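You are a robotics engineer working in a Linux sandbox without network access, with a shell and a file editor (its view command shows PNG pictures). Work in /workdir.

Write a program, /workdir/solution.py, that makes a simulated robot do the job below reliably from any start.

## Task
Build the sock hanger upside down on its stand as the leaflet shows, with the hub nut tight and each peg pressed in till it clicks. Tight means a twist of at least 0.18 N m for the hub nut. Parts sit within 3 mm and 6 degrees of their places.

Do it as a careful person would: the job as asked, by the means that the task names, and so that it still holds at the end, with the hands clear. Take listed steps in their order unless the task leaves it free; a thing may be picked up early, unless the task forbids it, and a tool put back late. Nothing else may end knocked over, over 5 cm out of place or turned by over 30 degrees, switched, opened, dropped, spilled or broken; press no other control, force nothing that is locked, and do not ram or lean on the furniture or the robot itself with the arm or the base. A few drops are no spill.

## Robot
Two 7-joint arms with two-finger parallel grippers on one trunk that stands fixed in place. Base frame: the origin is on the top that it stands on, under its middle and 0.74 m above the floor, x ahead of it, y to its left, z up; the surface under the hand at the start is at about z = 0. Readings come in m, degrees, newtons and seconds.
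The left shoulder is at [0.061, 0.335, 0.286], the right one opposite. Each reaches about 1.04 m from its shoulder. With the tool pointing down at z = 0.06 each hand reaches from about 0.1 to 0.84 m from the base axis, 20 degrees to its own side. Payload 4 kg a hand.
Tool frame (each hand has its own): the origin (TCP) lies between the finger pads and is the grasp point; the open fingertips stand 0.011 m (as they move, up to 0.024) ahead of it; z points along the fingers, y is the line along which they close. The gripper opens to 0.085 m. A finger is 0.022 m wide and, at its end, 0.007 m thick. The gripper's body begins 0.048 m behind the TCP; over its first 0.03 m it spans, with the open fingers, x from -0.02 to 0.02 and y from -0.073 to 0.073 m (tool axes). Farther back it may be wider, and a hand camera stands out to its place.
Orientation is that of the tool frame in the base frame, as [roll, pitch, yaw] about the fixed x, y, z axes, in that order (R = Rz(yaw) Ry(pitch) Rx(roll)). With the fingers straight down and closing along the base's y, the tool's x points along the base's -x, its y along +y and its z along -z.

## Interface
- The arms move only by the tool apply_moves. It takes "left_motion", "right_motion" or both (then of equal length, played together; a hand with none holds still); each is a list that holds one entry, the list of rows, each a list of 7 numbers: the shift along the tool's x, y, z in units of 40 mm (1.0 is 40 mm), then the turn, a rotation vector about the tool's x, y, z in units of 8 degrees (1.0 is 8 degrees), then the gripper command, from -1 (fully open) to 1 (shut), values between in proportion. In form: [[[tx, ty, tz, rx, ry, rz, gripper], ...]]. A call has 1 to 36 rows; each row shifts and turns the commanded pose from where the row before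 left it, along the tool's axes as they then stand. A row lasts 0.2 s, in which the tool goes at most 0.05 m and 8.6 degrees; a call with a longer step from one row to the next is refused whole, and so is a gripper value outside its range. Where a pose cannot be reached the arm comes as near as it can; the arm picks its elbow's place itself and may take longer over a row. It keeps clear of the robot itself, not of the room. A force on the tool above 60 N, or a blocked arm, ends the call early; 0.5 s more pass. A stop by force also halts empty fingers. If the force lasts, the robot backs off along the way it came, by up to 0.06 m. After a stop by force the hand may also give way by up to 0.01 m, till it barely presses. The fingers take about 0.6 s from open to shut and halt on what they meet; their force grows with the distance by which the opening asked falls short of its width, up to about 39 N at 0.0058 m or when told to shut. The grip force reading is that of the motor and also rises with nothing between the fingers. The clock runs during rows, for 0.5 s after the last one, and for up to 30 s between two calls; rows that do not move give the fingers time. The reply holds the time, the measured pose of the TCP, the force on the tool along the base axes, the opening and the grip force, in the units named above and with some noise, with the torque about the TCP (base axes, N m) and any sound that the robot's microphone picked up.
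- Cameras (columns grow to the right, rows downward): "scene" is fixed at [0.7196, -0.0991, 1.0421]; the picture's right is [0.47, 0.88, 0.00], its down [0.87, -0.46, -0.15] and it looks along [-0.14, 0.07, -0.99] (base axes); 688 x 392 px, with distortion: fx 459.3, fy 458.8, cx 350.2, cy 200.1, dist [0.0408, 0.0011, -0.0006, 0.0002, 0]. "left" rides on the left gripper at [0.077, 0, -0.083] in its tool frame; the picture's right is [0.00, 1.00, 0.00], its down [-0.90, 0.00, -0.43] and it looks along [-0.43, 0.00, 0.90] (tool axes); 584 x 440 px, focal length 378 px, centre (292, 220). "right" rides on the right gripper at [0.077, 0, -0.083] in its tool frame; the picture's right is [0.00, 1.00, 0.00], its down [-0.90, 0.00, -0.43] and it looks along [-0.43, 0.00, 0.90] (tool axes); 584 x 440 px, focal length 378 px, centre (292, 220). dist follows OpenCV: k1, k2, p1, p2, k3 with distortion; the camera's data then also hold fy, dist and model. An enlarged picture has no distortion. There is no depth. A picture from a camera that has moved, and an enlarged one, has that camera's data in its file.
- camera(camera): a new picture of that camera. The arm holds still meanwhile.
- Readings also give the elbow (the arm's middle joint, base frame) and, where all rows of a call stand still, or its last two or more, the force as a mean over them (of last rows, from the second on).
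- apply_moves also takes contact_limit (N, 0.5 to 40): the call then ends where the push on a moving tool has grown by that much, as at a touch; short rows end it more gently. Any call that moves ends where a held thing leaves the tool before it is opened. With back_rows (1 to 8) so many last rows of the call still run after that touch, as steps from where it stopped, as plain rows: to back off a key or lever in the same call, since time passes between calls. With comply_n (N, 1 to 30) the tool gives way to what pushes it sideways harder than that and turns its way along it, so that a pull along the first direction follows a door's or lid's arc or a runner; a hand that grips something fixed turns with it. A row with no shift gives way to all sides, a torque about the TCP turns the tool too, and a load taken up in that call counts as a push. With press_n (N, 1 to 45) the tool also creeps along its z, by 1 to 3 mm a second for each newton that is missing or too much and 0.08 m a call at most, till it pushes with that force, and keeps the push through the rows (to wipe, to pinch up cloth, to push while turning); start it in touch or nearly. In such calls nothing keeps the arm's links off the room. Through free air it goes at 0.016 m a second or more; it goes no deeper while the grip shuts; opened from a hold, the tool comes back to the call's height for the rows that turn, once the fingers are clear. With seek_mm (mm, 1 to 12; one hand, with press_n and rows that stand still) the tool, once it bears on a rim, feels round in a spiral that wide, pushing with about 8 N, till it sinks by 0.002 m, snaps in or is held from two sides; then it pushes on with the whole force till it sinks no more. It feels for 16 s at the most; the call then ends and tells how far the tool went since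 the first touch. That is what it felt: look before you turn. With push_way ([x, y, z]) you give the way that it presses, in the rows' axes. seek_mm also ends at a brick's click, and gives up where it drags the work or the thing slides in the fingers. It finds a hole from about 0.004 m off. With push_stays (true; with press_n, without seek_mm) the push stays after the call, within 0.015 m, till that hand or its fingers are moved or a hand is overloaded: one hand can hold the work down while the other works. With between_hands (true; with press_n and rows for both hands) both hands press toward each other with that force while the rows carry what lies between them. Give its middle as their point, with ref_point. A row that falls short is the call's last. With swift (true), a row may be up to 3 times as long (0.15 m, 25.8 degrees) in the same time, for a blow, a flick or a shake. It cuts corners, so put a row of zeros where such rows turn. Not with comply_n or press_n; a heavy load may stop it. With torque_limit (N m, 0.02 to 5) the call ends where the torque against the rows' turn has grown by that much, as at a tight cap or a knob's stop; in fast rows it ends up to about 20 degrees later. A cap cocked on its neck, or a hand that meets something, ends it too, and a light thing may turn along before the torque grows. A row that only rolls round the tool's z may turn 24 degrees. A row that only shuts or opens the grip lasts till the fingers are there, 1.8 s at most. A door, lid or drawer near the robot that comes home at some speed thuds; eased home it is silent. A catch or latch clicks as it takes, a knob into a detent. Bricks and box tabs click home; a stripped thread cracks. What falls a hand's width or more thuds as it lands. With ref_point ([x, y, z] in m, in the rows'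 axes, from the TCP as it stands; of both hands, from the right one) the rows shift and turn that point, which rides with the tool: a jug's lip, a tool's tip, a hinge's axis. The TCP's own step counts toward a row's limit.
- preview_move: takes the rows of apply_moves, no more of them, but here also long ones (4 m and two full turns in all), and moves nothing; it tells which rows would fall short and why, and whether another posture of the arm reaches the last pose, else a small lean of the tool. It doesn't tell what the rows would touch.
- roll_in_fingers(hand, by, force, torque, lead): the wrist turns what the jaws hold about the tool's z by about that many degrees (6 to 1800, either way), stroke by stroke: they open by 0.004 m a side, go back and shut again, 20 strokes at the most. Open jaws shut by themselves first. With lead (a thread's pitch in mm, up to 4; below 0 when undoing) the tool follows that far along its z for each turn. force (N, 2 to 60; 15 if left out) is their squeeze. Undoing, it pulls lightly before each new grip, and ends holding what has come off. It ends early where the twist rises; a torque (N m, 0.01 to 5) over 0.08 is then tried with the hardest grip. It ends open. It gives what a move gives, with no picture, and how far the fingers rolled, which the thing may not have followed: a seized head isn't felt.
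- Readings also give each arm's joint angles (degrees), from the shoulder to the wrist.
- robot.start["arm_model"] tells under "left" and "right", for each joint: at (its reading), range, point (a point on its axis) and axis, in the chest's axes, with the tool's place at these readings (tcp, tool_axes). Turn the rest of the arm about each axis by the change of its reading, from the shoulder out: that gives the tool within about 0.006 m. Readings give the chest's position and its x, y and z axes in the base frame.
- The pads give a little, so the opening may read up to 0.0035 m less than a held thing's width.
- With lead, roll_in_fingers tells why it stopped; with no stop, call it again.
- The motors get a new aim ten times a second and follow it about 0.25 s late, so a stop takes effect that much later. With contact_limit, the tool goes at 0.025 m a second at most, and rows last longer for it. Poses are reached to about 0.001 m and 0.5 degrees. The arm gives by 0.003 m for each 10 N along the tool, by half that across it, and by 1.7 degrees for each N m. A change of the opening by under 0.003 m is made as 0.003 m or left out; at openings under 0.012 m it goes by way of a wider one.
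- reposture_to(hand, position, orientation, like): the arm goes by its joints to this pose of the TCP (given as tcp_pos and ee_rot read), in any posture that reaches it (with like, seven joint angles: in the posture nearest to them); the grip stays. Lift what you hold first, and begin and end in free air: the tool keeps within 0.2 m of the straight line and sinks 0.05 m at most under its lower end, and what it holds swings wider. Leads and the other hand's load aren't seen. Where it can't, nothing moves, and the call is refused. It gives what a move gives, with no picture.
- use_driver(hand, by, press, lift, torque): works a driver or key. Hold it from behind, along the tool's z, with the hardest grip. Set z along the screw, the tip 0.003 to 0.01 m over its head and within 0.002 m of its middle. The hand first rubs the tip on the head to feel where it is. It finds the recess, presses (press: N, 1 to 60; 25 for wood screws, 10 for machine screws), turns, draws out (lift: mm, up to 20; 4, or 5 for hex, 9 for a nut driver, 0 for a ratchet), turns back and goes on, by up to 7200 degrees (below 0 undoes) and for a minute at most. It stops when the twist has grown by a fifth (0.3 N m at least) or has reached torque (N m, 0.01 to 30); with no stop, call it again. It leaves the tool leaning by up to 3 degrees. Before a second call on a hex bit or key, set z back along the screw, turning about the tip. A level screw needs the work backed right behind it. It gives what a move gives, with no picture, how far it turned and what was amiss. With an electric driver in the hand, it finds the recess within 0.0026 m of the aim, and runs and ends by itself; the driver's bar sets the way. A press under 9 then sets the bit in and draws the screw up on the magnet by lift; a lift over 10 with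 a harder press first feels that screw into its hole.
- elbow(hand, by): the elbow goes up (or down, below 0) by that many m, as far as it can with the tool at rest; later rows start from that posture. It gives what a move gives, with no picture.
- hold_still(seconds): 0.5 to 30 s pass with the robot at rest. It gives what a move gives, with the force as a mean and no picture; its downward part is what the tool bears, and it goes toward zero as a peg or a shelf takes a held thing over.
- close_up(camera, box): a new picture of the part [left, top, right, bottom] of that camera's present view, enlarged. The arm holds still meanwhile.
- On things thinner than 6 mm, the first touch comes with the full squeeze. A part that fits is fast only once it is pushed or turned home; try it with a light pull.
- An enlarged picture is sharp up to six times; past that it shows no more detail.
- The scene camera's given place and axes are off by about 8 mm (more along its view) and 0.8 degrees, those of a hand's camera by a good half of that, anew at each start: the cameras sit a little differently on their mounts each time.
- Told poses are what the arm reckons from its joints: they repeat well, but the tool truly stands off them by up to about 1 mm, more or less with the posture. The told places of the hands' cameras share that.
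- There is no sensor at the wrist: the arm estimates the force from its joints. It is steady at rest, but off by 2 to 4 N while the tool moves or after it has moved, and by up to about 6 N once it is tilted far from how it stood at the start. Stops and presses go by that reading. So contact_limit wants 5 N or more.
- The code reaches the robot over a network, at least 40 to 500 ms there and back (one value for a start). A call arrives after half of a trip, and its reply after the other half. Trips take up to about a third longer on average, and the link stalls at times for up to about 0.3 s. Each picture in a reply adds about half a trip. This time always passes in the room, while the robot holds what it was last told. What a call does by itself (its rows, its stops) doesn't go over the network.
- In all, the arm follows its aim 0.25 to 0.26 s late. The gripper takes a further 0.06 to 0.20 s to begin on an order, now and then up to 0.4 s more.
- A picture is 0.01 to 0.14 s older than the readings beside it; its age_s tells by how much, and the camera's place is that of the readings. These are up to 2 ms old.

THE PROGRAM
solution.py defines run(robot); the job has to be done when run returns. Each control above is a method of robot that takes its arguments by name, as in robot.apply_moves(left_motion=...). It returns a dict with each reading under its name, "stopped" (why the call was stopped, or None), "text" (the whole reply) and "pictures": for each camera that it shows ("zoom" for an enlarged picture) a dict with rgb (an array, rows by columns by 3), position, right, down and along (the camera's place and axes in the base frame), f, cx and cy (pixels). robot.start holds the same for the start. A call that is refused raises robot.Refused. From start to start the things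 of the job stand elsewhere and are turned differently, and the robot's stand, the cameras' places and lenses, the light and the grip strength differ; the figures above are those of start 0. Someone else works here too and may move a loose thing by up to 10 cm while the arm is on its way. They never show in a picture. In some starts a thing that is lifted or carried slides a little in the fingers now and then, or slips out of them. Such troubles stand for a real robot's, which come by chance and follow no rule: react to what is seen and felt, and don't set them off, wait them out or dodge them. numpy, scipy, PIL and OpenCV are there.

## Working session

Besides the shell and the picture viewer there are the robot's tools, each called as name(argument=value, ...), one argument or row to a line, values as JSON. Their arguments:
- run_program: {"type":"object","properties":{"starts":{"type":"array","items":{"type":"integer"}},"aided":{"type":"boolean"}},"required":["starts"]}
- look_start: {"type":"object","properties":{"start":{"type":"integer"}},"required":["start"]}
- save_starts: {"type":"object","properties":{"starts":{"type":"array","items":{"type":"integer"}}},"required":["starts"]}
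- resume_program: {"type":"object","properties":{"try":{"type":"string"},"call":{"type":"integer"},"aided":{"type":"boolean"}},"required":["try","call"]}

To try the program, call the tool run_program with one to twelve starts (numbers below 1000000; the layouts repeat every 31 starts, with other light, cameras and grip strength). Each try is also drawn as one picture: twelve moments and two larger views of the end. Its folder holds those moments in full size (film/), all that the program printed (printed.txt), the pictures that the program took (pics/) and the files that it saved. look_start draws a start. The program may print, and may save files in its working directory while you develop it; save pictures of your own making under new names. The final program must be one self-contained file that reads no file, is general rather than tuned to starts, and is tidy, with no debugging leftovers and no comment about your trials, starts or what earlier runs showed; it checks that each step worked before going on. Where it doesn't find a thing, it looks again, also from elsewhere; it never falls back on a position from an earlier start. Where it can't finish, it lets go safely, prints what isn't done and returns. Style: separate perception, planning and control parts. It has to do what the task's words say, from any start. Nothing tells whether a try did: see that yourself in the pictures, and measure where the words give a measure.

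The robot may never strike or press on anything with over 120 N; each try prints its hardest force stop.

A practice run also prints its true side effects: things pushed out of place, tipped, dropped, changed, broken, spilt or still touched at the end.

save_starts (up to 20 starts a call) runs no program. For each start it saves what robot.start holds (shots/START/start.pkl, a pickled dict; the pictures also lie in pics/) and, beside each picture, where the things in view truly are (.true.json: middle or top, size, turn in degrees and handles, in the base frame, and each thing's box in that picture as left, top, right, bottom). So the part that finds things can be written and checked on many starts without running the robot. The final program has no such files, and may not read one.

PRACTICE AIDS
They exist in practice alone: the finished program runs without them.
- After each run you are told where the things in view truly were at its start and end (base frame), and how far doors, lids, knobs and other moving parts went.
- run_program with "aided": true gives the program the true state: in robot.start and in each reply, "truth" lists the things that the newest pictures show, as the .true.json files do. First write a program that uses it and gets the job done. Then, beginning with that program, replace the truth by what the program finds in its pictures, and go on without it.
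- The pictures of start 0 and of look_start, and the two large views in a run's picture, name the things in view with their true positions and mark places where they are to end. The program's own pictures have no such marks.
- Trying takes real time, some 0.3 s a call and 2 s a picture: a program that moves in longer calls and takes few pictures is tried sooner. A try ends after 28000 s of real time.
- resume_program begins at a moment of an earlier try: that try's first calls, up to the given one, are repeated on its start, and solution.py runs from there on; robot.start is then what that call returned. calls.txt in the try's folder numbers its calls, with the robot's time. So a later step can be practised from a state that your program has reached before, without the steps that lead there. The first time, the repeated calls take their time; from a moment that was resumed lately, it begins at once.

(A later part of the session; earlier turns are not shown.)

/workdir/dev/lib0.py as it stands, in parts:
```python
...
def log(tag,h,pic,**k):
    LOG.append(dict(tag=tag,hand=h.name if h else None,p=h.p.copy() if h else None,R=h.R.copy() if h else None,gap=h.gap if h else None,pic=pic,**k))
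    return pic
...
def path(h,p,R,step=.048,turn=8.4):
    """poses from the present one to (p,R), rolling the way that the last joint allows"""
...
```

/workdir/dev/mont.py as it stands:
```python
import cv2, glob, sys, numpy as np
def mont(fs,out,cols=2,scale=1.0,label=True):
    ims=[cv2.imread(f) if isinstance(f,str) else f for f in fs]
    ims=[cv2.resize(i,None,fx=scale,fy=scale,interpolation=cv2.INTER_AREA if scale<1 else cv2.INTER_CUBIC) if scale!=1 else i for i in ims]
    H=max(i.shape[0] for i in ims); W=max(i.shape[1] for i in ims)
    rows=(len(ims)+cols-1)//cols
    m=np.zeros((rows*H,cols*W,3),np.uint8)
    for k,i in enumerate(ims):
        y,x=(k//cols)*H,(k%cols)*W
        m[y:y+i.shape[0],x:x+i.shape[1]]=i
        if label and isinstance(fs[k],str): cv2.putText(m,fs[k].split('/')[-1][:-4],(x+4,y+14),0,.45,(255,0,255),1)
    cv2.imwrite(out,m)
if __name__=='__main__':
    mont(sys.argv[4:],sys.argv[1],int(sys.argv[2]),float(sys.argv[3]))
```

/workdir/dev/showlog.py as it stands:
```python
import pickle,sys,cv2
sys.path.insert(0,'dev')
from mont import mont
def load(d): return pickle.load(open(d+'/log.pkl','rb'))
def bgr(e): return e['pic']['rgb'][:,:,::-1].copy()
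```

View /workdir/pics/a.png

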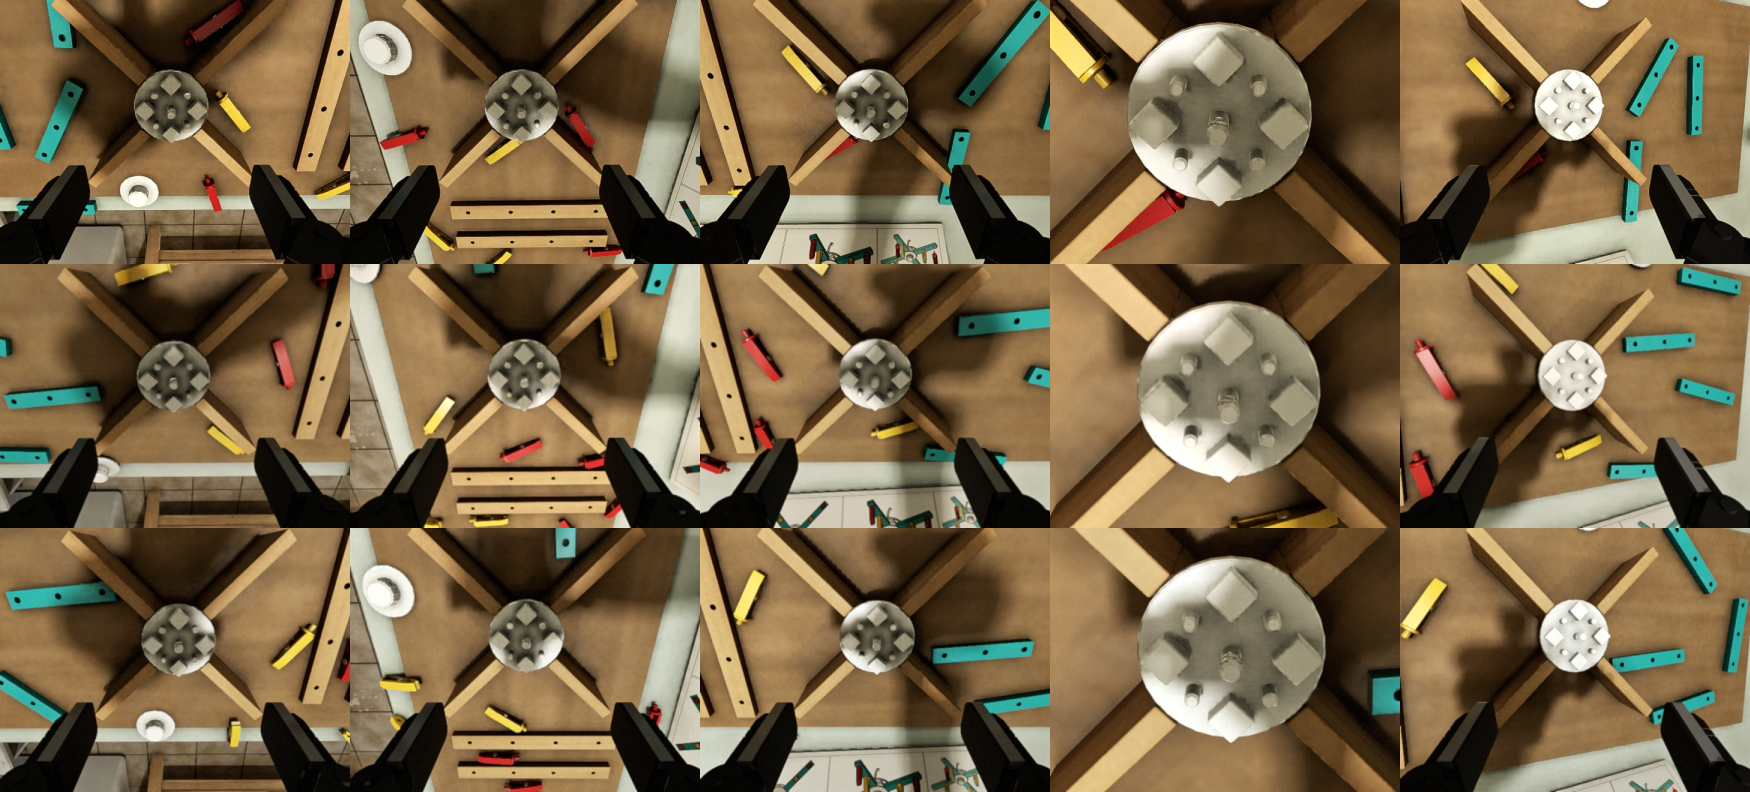

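View /workdir/pics/b.png

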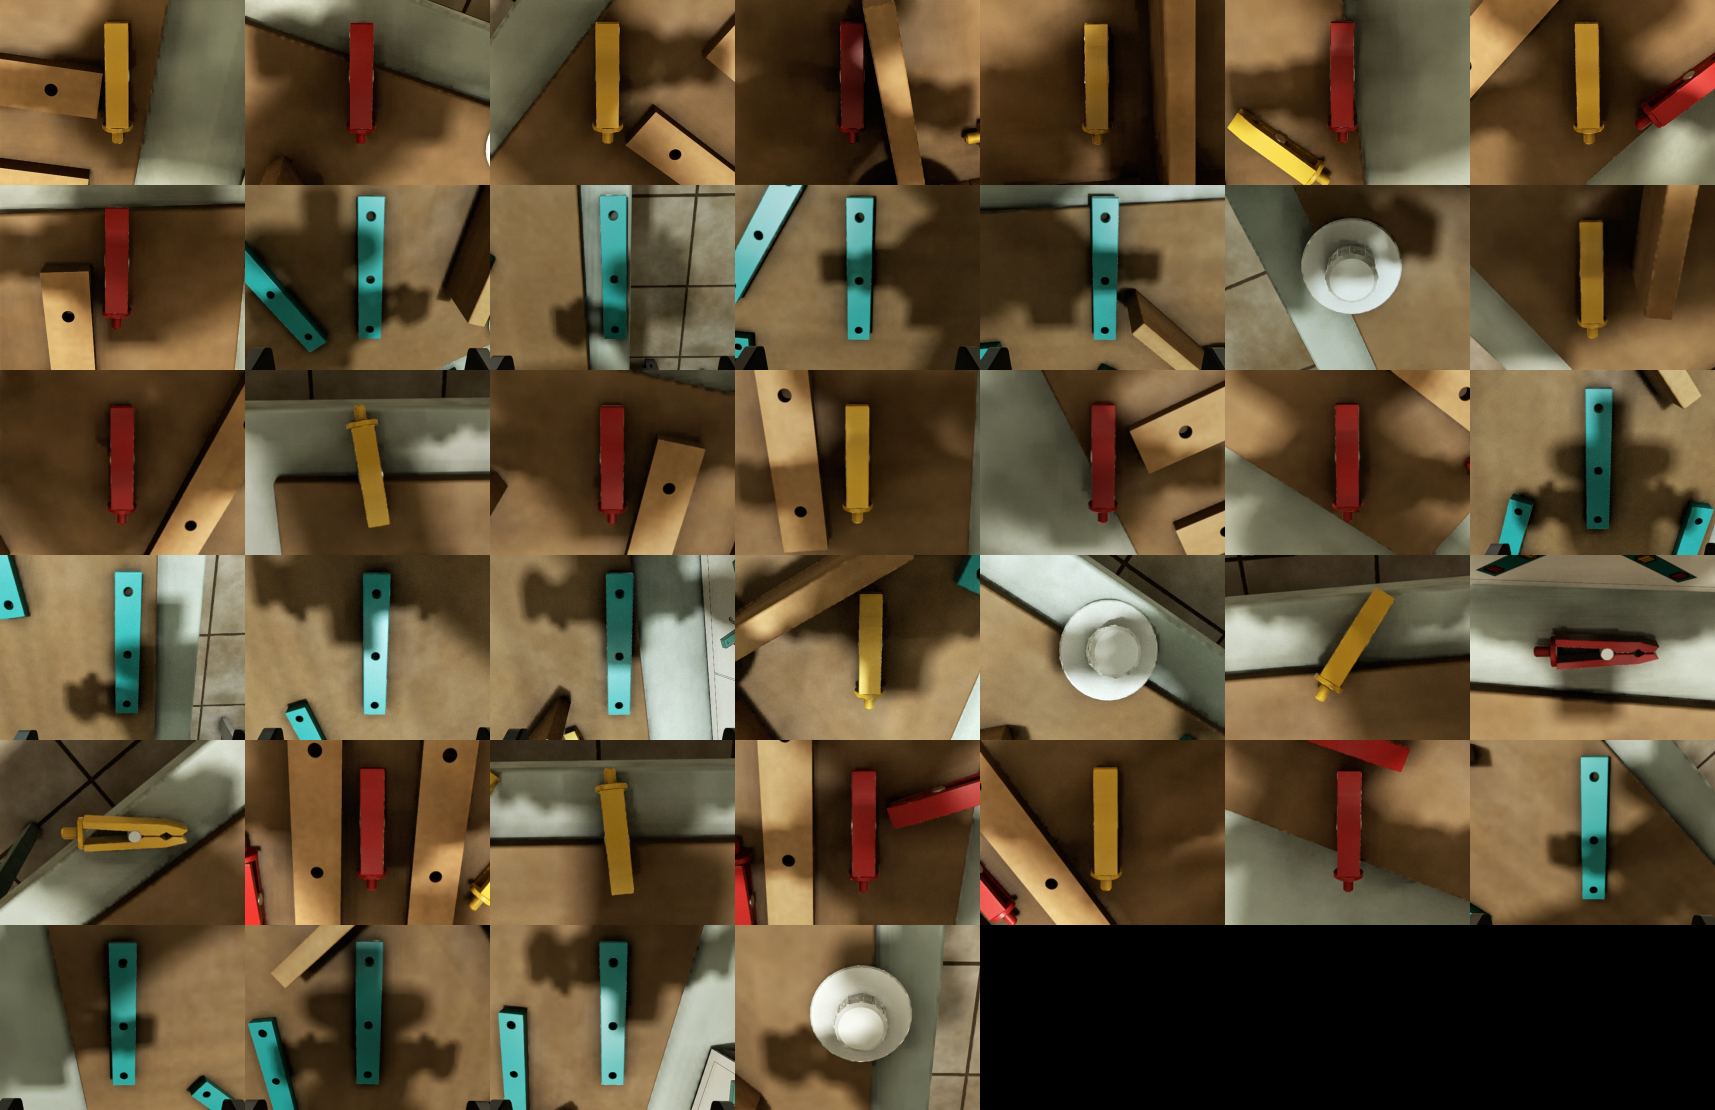

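```bash
cd /workdir; python3 - <<'EOF'
import sys; sys.path.insert(0,'dev')
from showlog import *
import numpy as np
ims=[]
sel=[]
for d in ('runs/006_start0','runs/006_start4','runs/006_start8'):
    sel+=[e for e in load(d) if e['tag']=='part']
sel=[sel[i] for i in (3,4,13,24,27,12,38)]+[e for e in load('runs/006_start0') if e['tag']=='hub'][:1]
rows=[[],[],[],[]]
for e in sel:
    x=cv2.GaussianBlur(e['pic']['rgb'].astype(np.float32),(0,0),1.)
    R,G,B=x[...,0],x[...,1],x[...,2]
    hsv=cv2.cvtColor(x/255,cv2.COLOR_RGB2HSV); h=(hsv[...,0]+60)%360-60
    rows[0].append(bgr(e))
    rows[1].append(cv2.applyColorMap(np.clip((h+10)/70*255,0,255).astype(np.uint8),cv2.COLORMAP_TURBO))
    rows[2].append(cv2.applyColorMap((hsv[...,1]*255).astype(np.uint8),cv2.COLORMAP_TURBO))
    l=np.log(x+8)
    rows[3].append(cv2.applyColorMap(np.clip((2*l[...,1]-l[...,0]-l[...,2]+1.2)/2.4*255,0,255).astype(np.uint8),cv2.COLORMAP_TURBO))
mont(sum(rows,[]),'pics/a.png',8,.4)
import matplotlib
EOF
```

```text
Traceback (most recent call last):
  File "<stdin>", line 20, in <module>
ModuleNotFoundError: No module named 'matplotlib'
```

View /workdir/pics/a.png

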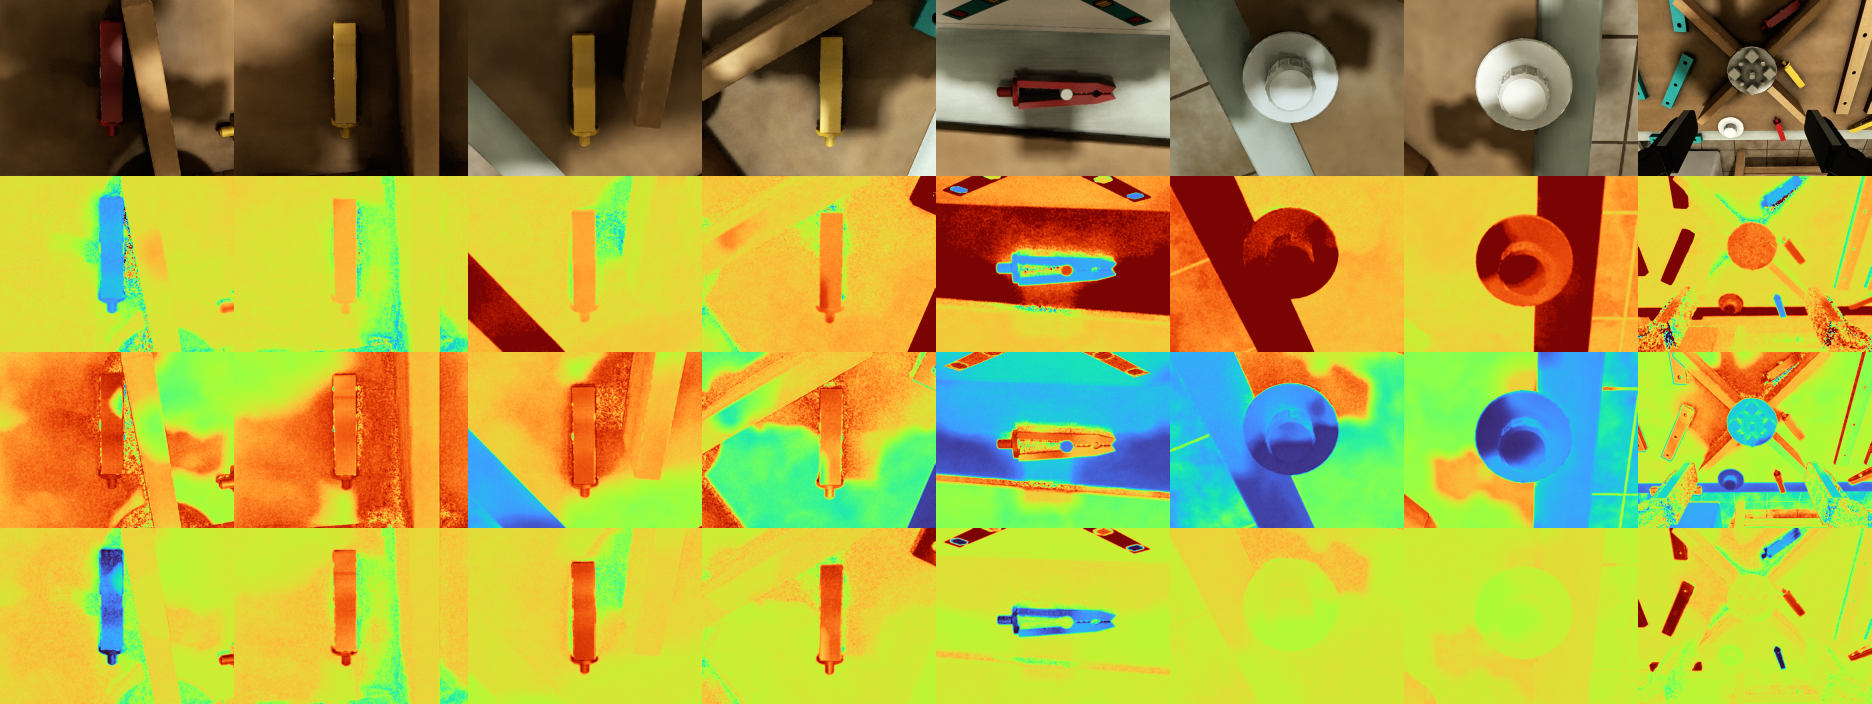

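```bash
cd /workdir; python3 - <<'EOF'
import sys; sys.path.insert(0,'dev')
from showlog import *
import numpy as np
def scat(xs,ys,cols,xr,yr,size=440):
    im=np.full((size,size,3),255,np.uint8)
    u=((xs-xr[0])/(xr[1]-xr[0])*(size-1)).astype(int); v=((yr[1]-ys)/(yr[1]-yr[0])*(size-1)).astype(int)
    ok=(u>=0)&(u<size)&(v>=0)&(v<size); im[v[ok],u[ok]]=cols[ok][:,::-1]
    for t in np.linspace(0,size-1,9).astype(int): im[t,::4]=128; im[::4,t]=128
    return im
out=[[],[],[]]
for d,hand in (('runs/006_start0','left'),('runs/006_start0','right'),('runs/006_start8','left'),('runs/006_start8',None)):
    px=np.vstack([cv2.GaussianBlur(e['pic']['rgb'],(0,0),.8)[::2,::2].reshape(-1,3) for e in load(d)[1:] if e['hand']==hand])
    x=px.astype(float); R,G,B=x.T
    out[0].append(scat(R,R-G,px,(0,256),(-40,160)))
    out[1].append(scat(G,G-B,px,(0,256),(-40,160)))
    l=np.log(x+40)
    out[2].append(scat(l[:,0]-l[:,1],l[:,1]-l[:,2],px,(-.6,1.),(-.4,1.2)))
mont(sum(out,[]),'pics/a.png',4,1)
EOF
```

```text
(no output)
```

View /workdir/pics/a.png

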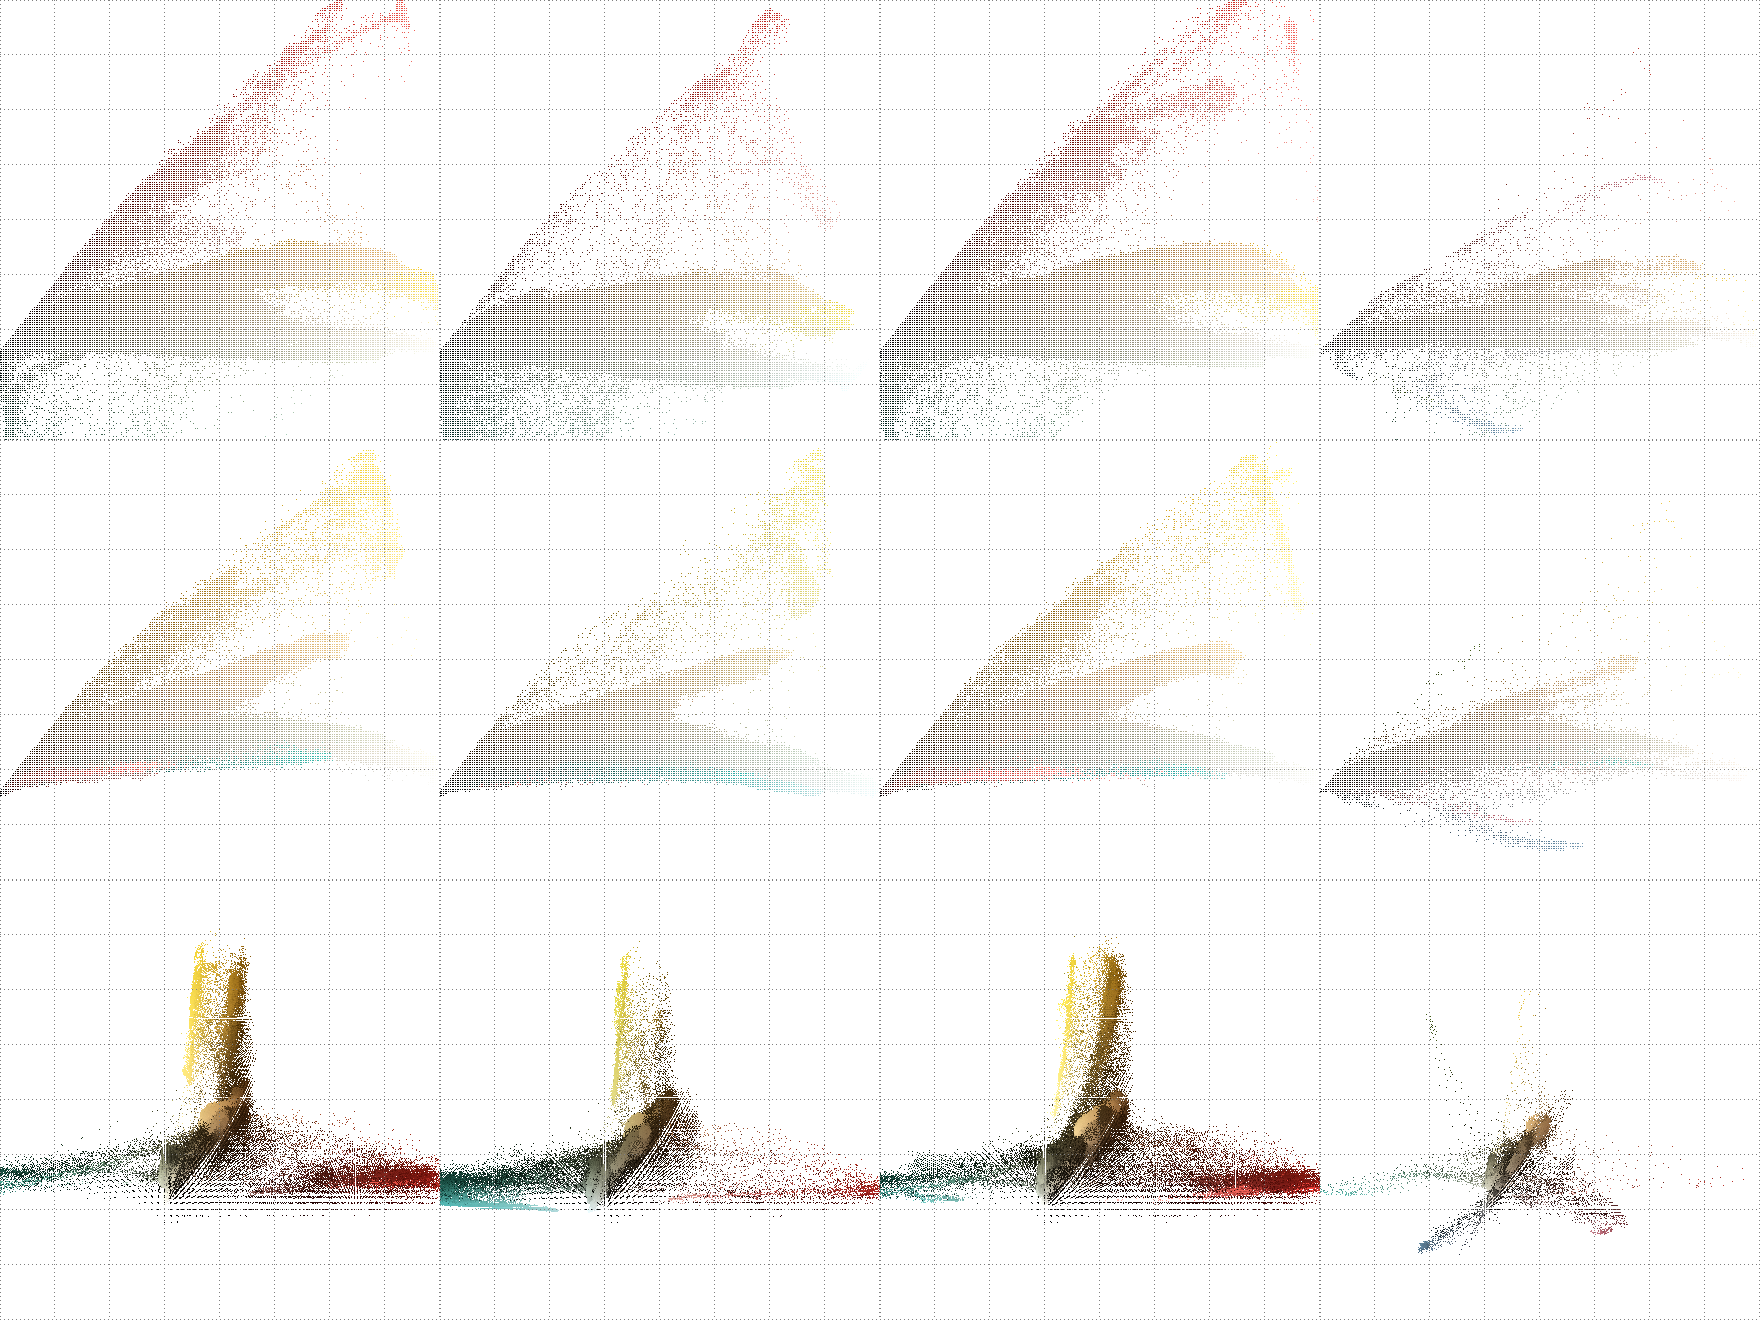

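```bash
cd /workdir; python3 - <<'EOF'
import sys; sys.path.insert(0,'dev')
from showlog import *
import numpy as np
P=[e for e in load('runs/006_start8') if e['tag']=='part']
ims=[cv2.resize(bgr(e)[130:310,100:480],None,fx=3,fy=3,interpolation=cv2.INTER_CUBIC) for e in P[1:3]]
mont(ims,'pics/a.png',1,1)
for e in P[1:3]: print(e['truth'],e['pic']['f'],e['pic']['position'])
import glob,json
# nominal mount
import lib0
X=[]
for d in glob.glob('runs/00[56]*'):
    for e in load(d)[1:]:
        if e['hand']:
            p=e['pic']; X.append(np.r_[e['R'].T@(p['position']-e['p']),e['R'].T@p['along']])
print(np.median(X,0)*1000,np.std(X,0)*1000)
EOF
```

```text
{'name': 'swivel peg', 'centre': [0.312, 0.149, 0.008], 'size': [0.017, 0.017, 0.067], 'yaw': -175.0, 'tilt': 93, 'foot_top_z': [-0.002, 0.018]} 1030.7 [0.2358 0.1416 0.232 ]
{'name': 'swivel peg', 'centre': [0.701, 0.274, 0.006], 'size': [0.017, 0.017, 0.067], 'yaw': -39.0, 'tilt': 90, 'foot_top_z': [-0.002, 0.015]} 1045.4 [0.7598 0.2241 0.2342]
[  76.9217    0.0435  -83.4797 -430.3252    0.7459  902.7074] [0.5356 0.5726 0.6822 1.3871 1.6588 0.6646]
```

View /workdir/pics/a.png

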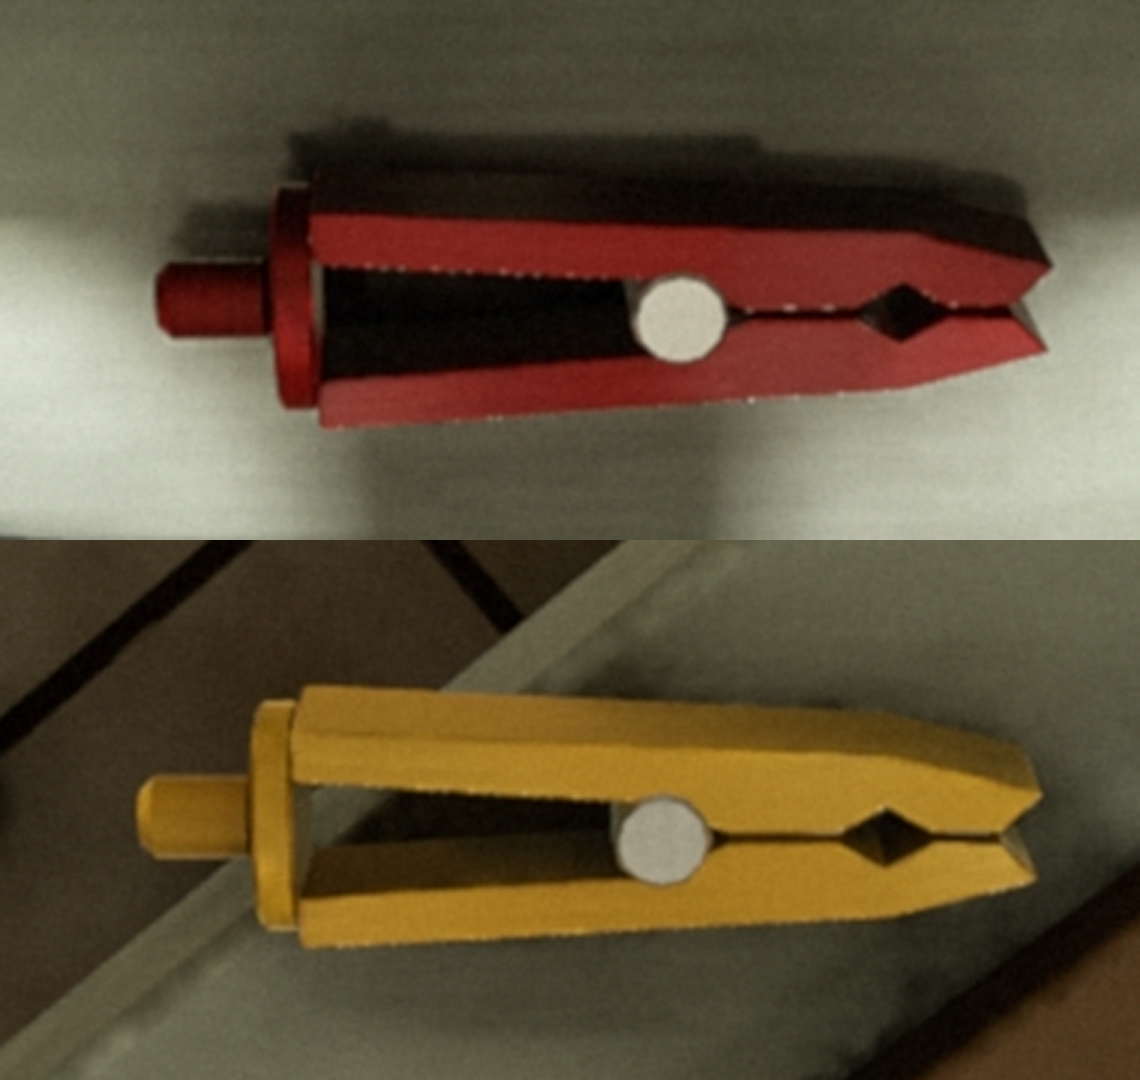

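```bash
cd /workdir; mkdir -p src; cat > src/a_geometry.py <<'EOF'
import itertools

import cv2
import numpy as np
from scipy.spatial import ConvexHull
from scipy.spatial.transform import Rotation

# =============================================================================
# Geometry. Poses are 4 x 4 matrices; lengths are in m unless marked MM.
# =============================================================================

MM = 0.001
UP = np.array([0.0, 0.0, 1.0])


def unit(v):
    v = np.asarray(v, float)
    return v / np.maximum(np.linalg.norm(v, axis=-1, keepdims=True), 1e-12)


def pose(position=(0, 0, 0), axes=None):
    result = np.eye(4)
    result[:3, 3] = position
    if axes is not None:
        result[:3, :3] = axes
    return result


def shift(x=0.0, y=0.0, z=0.0):
    return pose((x, y, z))


def turn(axis, degrees):
    """Rotation about the x, y or z axis."""
    return pose(axes=Rotation.from_euler(axis, degrees, degrees=True).as_matrix())


def twist(six):
    """Pose from a shift and a rotation vector."""
    return pose(six[:3], Rotation.from_rotvec(six[3:6]).as_matrix())


def frame(position, z, x):
    """Pose with the given z axis and an x axis as near as can be to x."""
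    z = unit(z)
    x = unit(np.asarray(x, float) - z * np.dot(x, z))
    return pose(position, np.column_stack([x, np.cross(z, x), z]))


def inverse(a):
    return pose(-a[:3, :3].T @ a[:3, 3], a[:3, :3].T)


def apply(a, points):
    return np.asarray(points, float) @ a[:3, :3].T + a[:3, 3]


def heading(degrees):
    return np.array([np.cos(np.radians(degrees)), np.sin(np.radians(degrees)), 0.0])


def yaw_of(v):
    return float(np.degrees(np.arctan2(v[1], v[0])))


def wrap(degrees, period=360.0):
    return (degrees + period / 2) % period - period / 2


def distance(a, b):
    return float(np.linalg.norm(a[:3, 3] - b[:3, 3]))


def angle(a, b):
    """Degrees between the orientations of two poses."""
    return float(np.degrees(Rotation.from_matrix(a[:3, :3].T @ b[:3, :3]).magnitude()))


def angle_between(u, v):
    return float(np.degrees(np.arccos(np.clip(unit(u) @ unit(v), -1, 1))))


def box(x0, x1, y0, y1, z0, z1):
    """Corners of a box given in mm."""
    return np.array(list(itertools.product((x0, x1), (y0, y1), (z0, z1))), float) * MM


def lathe(*profile, x=0.0, y=0.0, sides=24):
    """Corners of a convex round body about an upright axis, from (radius, z) pairs in mm."""
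    t = np.linspace(0, 2 * np.pi, sides, endpoint=False)
    return np.vstack([np.column_stack([x + r * np.cos(t), y + r * np.sin(t), np.full(sides, z)])
                      for r, z in profile]) * MM


def fourfold(corners):
    return [apply(turn("z", 90 * k), corners) for k in range(4)]


class Shape:
    """Convex bodies, with bores (x, y, z, radius, facing up or down; mm), and their edges."""

    def __init__(self, bodies, bores=()):
        self.bodies, self.planes, edges = bodies, [], []
        for corners in bodies:
            hull = ConvexHull(corners)
            self.planes.append(np.unique(hull.equations.round(7), axis=0))
            normals = hull.equations[:, :3]
            for i, others in enumerate(hull.neighbors):
                for k, j in enumerate(others):
                    if j > i and normals[i] @ normals[j] < 0.9999:
                        a, b = corners[np.delete(hull.simplices[i], k)]
                        edges.append((a, b, normals[i], normals[j]))
        for x, y, z, radius, facing in bores:
            rim = lathe((radius, z), x=x, y=y, sides=16)
            edges += [(a, b, facing * UP, -facing * UP) for a, b in zip(rim, np.roll(rim, 1, axis=0))]
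        self.starts, self.ends, self.normals_a, self.normals_b = np.transpose(edges, (1, 0, 2))

    def hides(self, points, eye):
        """Which of the points lie behind one of the bodies, as seen from eye."""
        ways = unit(eye - points)
        hidden = np.zeros(len(points), bool)
        for planes in self.planes:
            height = points @ planes[:, :3].T + planes[:, 3] + 0.1 * MM
            slope = ways @ planes[:, :3].T
            reach = -height / np.where(np.abs(slope) < 1e-9, 1e-9, slope)
            enter = np.where(slope < 0, reach, 0.0).max(axis=1)
            leave = np.where(slope >= 0, reach, np.inf).min(axis=1)
            hidden |= np.maximum(enter, 0) < leave
        return hidden

    def visible_edges(self, eye, spacing):
        """Points and directions along the outlines and sharp edges that show from eye."""
        ways = unit(eye - (self.starts + self.ends) / 2)
        cos_a, cos_b = (self.normals_a * ways).sum(1), (self.normals_b * ways).sum(1)
        smooth = (self.normals_a * self.normals_b).sum(1) > 0.9
        shown = np.flatnonzero(np.where(smooth, cos_a * cos_b < 0, np.maximum(cos_a, cos_b) > 0.25))
        spans = self.ends[shown] - self.starts[shown]
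        counts = np.ceil(np.linalg.norm(spans, axis=1) / spacing).astype(int)
        which = np.repeat(np.arange(len(shown)), counts)
        share = np.concatenate([(np.arange(n) + 0.5) / n for n in counts])
        points = self.starts[shown][which] + spans[which] * share[:, None]
        seen = ~self.hides(points, eye)
        return points[seen], unit(spans)[which][seen]
EOF
cat > dev/fitcore.py <<'EOF'
import sys; sys.path.insert(0,'src'); sys.path.insert(0,'dev')
from a_geometry import *
np.set_printoptions(precision=4,suppress=True,linewidth=180)
class View:
    def __init__(self, picture, correction=np.eye(4)):
        self.rgb = picture["rgb"]
        axes = np.column_stack([picture[k] for k in ("right", "down", "along")])
        self.told = pose(picture["position"], Rotation.from_matrix(axes).as_matrix())
        self.pose = self.told @ correction
        self.focal = np.array([picture["f"], picture.get("fy", picture["f"])])
        self.centre = np.array([picture["cx"], picture["cy"]]) - 0.5
        self.dist = np.array(picture.get("dist", np.zeros(5)), float)
        self.tones = np.log(self.rgb.astype(np.float32) + 30)
    def pixels(self, local):
        x, y = (local[:, :2] / np.maximum(local[:, 2:], 1e-3)).T
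        k1, k2, p1, p2, k3 = self.dist
        r2 = x * x + y * y
        radial = 1 + r2 * (k1 + r2 * (k2 + r2 * k3))
        return np.column_stack([x * radial + 2 * p1 * x * y + p2 * (r2 + 2 * x * x),
                                y * radial + p1 * (r2 + 2 * y * y) + 2 * p2 * x * y]) * self.focal + self.centre
    def project(self, points):
        return self.pixels(apply(inverse(self.pose), np.reshape(points, (-1, 3))))
    def contains(self, pixels, margin=0):
        height, width = self.rgb.shape[:2]
        return ((pixels >= margin) & (pixels <= np.array([width, height]) - 1 - margin)).all(axis=-1)
    def on_plane(self, pixels, z):
        matrix = np.array([[self.focal[0], 0, self.centre[0]], [0, self.focal[1], self.centre[1]], [0, 0, 1]])
        flat = cv2.undistortPoints(np.reshape(pixels, (-1, 1, 2)).astype(float), matrix, self.dist)[:, 0]
        rays = np.column_stack([flat, np.ones(len(flat))]) @ self.pose[:3, :3].T
        return self.pose[:3, 3] + rays * ((z - self.pose[2, 3]) / rays[:, 2:])

from scipy.ndimage import gaussian_filter1d
def find_edges(view, pixels, normals, reach):
    """Offset along each normal of the clearest colour step within reach (px), and its strength."""
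    blur = max(0.8, reach / 10)
    half = int(reach + 3 * blur) + 1
    steps = np.arange(-half, half + 1)
    along = normals[:, ::-1] * [1, -1]
    profile = 0
    for side in (-1.5, -0.5, 0.5, 1.5):
        grid = (pixels + along * side * blur)[:, None] + normals[:, None] * steps[:, None]
        profile = profile + cv2.remap(view.tones, grid.astype(np.float32), None, cv2.INTER_LINEAR, borderMode=cv2.BORDER_REPLICATE) / 4
    slope = gaussian_filter1d(profile, blur, axis=1, order=1) * blur * 2.5
    grey = slope.mean(axis=2, keepdims=True)
    strength = np.sqrt(grey[..., 0] ** 2 + 3 * ((slope - grey) ** 2).sum(axis=2))
    peak = (strength[:, 1:-1] >= strength[:, :-2]) & (strength[:, 1:-1] >= strength[:, 2:]) & (np.abs(steps[1:-1]) <= reach)
    merit = np.sqrt(strength[:, 1:-1]) * np.exp(-0.5 * (steps[1:-1] / reach) ** 2) * peak
    best = merit.argmax(axis=1) + 1
    rows = np.arange(len(best))
    before, at, after = (strength[rows, best + k] for k in (-1, 0, 1))
    fine = np.clip(0.5 * (before - after) / np.minimum(before - 2 * at + after, -1e-9), -0.5, 0.5)
    return steps[best] + fine, at * peak[rows, best - 1]

def measure(view, shape, T, reach, spacing):
    points, ways = shape.visible_edges(inverse(T)[:3, 3], spacing)
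    local = apply(T, points)
    pixels = view.pixels(local)
    along = view.pixels(apply(T, points + ways * 0.1 * MM)) - pixels
    inside = view.contains(pixels, 3)
    points, pixels, normals = points[inside], pixels[inside], unit(along[inside])[:, ::-1] * [1, -1]
    scale = view.focal[0] / np.median(local[:, 2])
    px = max(2.0, reach * scale)
    off, strength = find_edges(view, pixels, normals, px)
    return points, normals, pixels + normals * off[:, None], strength, px, scale

def fit_edges(sights, place, spread, reaches, spacing=1.5*MM, x=None):
    spread = np.asarray(spread, float)
    x = np.zeros(len(spread)) if x is None else x.copy()
    for reach in reaches:
        found = [measure(v, s, T, reach, spacing) for (v, s), T in zip(sights, place(x))]
        def misses(x):
            return np.concatenate([((v.pixels(apply(T, f[0])) - f[2]) * f[1]).sum(1) for (v, s), T, f in zip(sights, place(x), found)])
        trust = np.concatenate([np.minimum(f[3] / 0.25, 1) ** 2 for f in found])
        soft = np.concatenate([np.full(len(f[0]), f[4] / 4) for f in found])
        base = misses(x)
        J = np.column_stack([(misses(x + e * spread * 1e-3) - base) / 1e-3 for e in np.eye(len(x))])
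        step = np.zeros(len(x))
        for k in (4, 2, 1.4, 1, 1, 1):
            r = base + J @ step
            w = trust / (1 + (r / (soft * k)) ** 2) ** 2 / (soft * 4) ** 2
            step = -np.linalg.solve(J.T @ (J * w[:, None]) + np.eye(len(x)), J.T @ (w * base) + x / spread)
        x = x + step * spread
    r = misses(x)
    good = (np.abs(r) < 2 * soft) * np.minimum(np.concatenate([f[3] for f in found]) / 0.15, 1)
    return x, float(good.mean())

def draw(view, shape, T, im=None, z=1, col=(0,255,0)):
    if im is None: im = cv2.resize(view.rgb[:, :, ::-1].copy(),None,fx=z,fy=z,interpolation=cv2.INTER_CUBIC)
    pts, _ = shape.visible_edges(inverse(T)[:3, 3], 1*MM)
    for u in view.pixels(apply(T, pts)):
        u=np.round((u+.5)*z-.5).astype(int)
        if 0<=u[0]<im.shape[1] and 0<=u[1]<im.shape[0]: im[u[1],u[0]]=col
    return im
EOF
cat > dev/t1.py <<'EOF'
from fitcore import *
from showlog import *
def hubshape(d):
    return [lathe((d['R'],-4),(d['R'],0),sides=48)]+fourfold(box(d['b0'],d['b1'],d['b0'],d['b1'],0,d['bh']))+fourfold(lathe((3,0),(3,d['ph']-1),(2,d['ph']),x=d['pr'],sides=16))+[lathe((3.8,0),(3.8,d['sh']-1),(3,d['sh']),sides=16)]
def stand(d): return fourfold(box(d['w0'],d['w1'],-d['ww'],d['ww'],-.01+d['wz'],d['wz']))
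D=dict(R=36,b0=11,b1=24,bh=9,ph=10,pr=21.5,sh=19,w0=37,w1=132,ww=5,wz=0)
if __name__=='__main__':
  S=Shape(hubshape(D)+stand(D))
  ims=[]
  for d in ('runs/005_start3','runs/006_start0'):
    L=load(d); hub=[t for t in L[0]['truth'] if t['name']=='hanger hub'][0]
    H=pose([*hub['centre'][:2],.076])@turn('z',45)
    for hand in ('left','right'):
        vs=[View(e['pic']) for e in L[1:] if e['hand']==hand and e['tag'] in('hub','hubzoom')]
        def place(x): return [inverse(v.told@twist(x[6:]))@H@twist(x[:6]) for v in vs]
        x,sc=fit_edges([(v,S) for v in vs],place,[.003]*3+[.001,.001,.02]+[.005]*3+[.01]*3,np.array([8,6,4,3,2,1.5,1,.7,.7])*MM)
        print(d,hand,x*1000,sc)
        for v,T in zip(vs,place(x)):
            y,s2=fit_edges([(v,S)],lambda y:[T@twist(y)],[.002]*3+[.01]*3,np.array([1.5,1,.7,.7])*MM)
            print('   ',y*1000,round(s2,2))
            if v.focal[0]>400 or v is vs[0]: ims.append(draw(v,S,T@twist(y)))
  mont(ims[:6],'pics/a.png',3,1)
EOF
time python3 dev/t1.py
```

```text
runs/005_start3 left [-0.0287  1.2615  0.1814 -0.0024 -0.2015 10.3054  2.3841 -2.8726  6.8538 -0.4922 -0.1849 -1.2599] 0.6256242990493774
    [ 0.105  -0.1658  0.0644  2.1046  1.5069  0.6416] 0.63
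    [ 0.1395 -0.0033  0.122  -0.5856  1.9007  0.74  ] 0.63
    [-0.1458  0.0276  0.0482  0.0062  1.9664  0.6264] 0.62
    [-0.0387  0.0314  0.0375 -1.0097 -4.5931  0.4145] 0.63
    [ 0.0595  0.0106 -0.2732  2.6969 -2.2978  5.8338] 0.67
    [-0.2249  0.236   0.1648 -1.6887  0.1021 -0.6664] 0.64
    [-0.011  -0.0522 -0.0592  0.013  -2.4484 -0.0541] 0.65
runs/005_start3 right [ 1.4992 -0.5775  0.3641 -0.2976 -0.0347 -3.6353 -2.3267  4.0507 -1.0877 -0.2188  3.8552 10.1949] 0.5868470072746277
    [ 0.0849  0.1261  0.2064 -0.2307  0.7524  1.0705] 0.58
    [-0.0149  0.0853  0.0975  0.3067  0.5431 -0.4631] 0.61
    [ 0.0233 -0.0939  0.1585 -0.1349 -3.4873 -0.2624] 0.59
    [ 0.1443  0.1538 -0.4816 -1.9312 -0.2603  0.7173] 0.57
    [-0.0652 -0.0289 -0.05   -0.7108  0.8933 -2.8851] 0.63
    [-0.8605  0.1924  1.0499 -2.3216 -4.5461  0.5633] 0.58
    [-0.113  -0.0189  0.3203 -0.9166  0.0775  0.3422] 0.6
runs/006_start0 left [ 0.5198  0.6194  0.2379 -0.0906  0.0408 -6.5324  2.7177  3.8729 -0.7868  0.6545  1.0962  1.1358] 0.5979824662208557
    [ 0.038  -0.1523 -0.198  -0.8922  2.0332  0.9658] 0.61
    [-0.096   0.0645  0.1289 -0.9132 -1.6967  0.2165] 0.59
    [0.0563 0.0281 0.1001 0.6564 1.1141 0.2105] 0.61
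    [ 0.1239 -0.0708 -0.065   2.0546 -0.3096 -4.1584] 0.62
    [-0.1658 -0.0219  0.0632  0.8598  1.1845 -0.8007] 0.61
runs/006_start0 right [-0.0541  0.2386 -1.4093 -0.012   0.0311 -3.6308 -2.8815  3.0023 -5.9968 -1.7355  5.7539 -1.4324] 0.5656186938285828
    [ 0.0359 -0.0419  0.1832  1.3508  0.4692  1.3445] 0.59
    [ 0.03    0.192   0.0188  0.5179 -0.3792  0.5189] 0.57
    [-0.1949 -0.0539  0.0117 -0.4607 -0.4481 -0.5346] 0.57
    [-0.0126 -0.0867 -0.1143  1.6842  1.0985 -4.2846] 0.62
    [-0.0209  0.3703  0.3241 -0.9943  0.9859 -1.3472] 0.57
real	0m6.340s
user	0m5.504s
sys	0m0.252s
```

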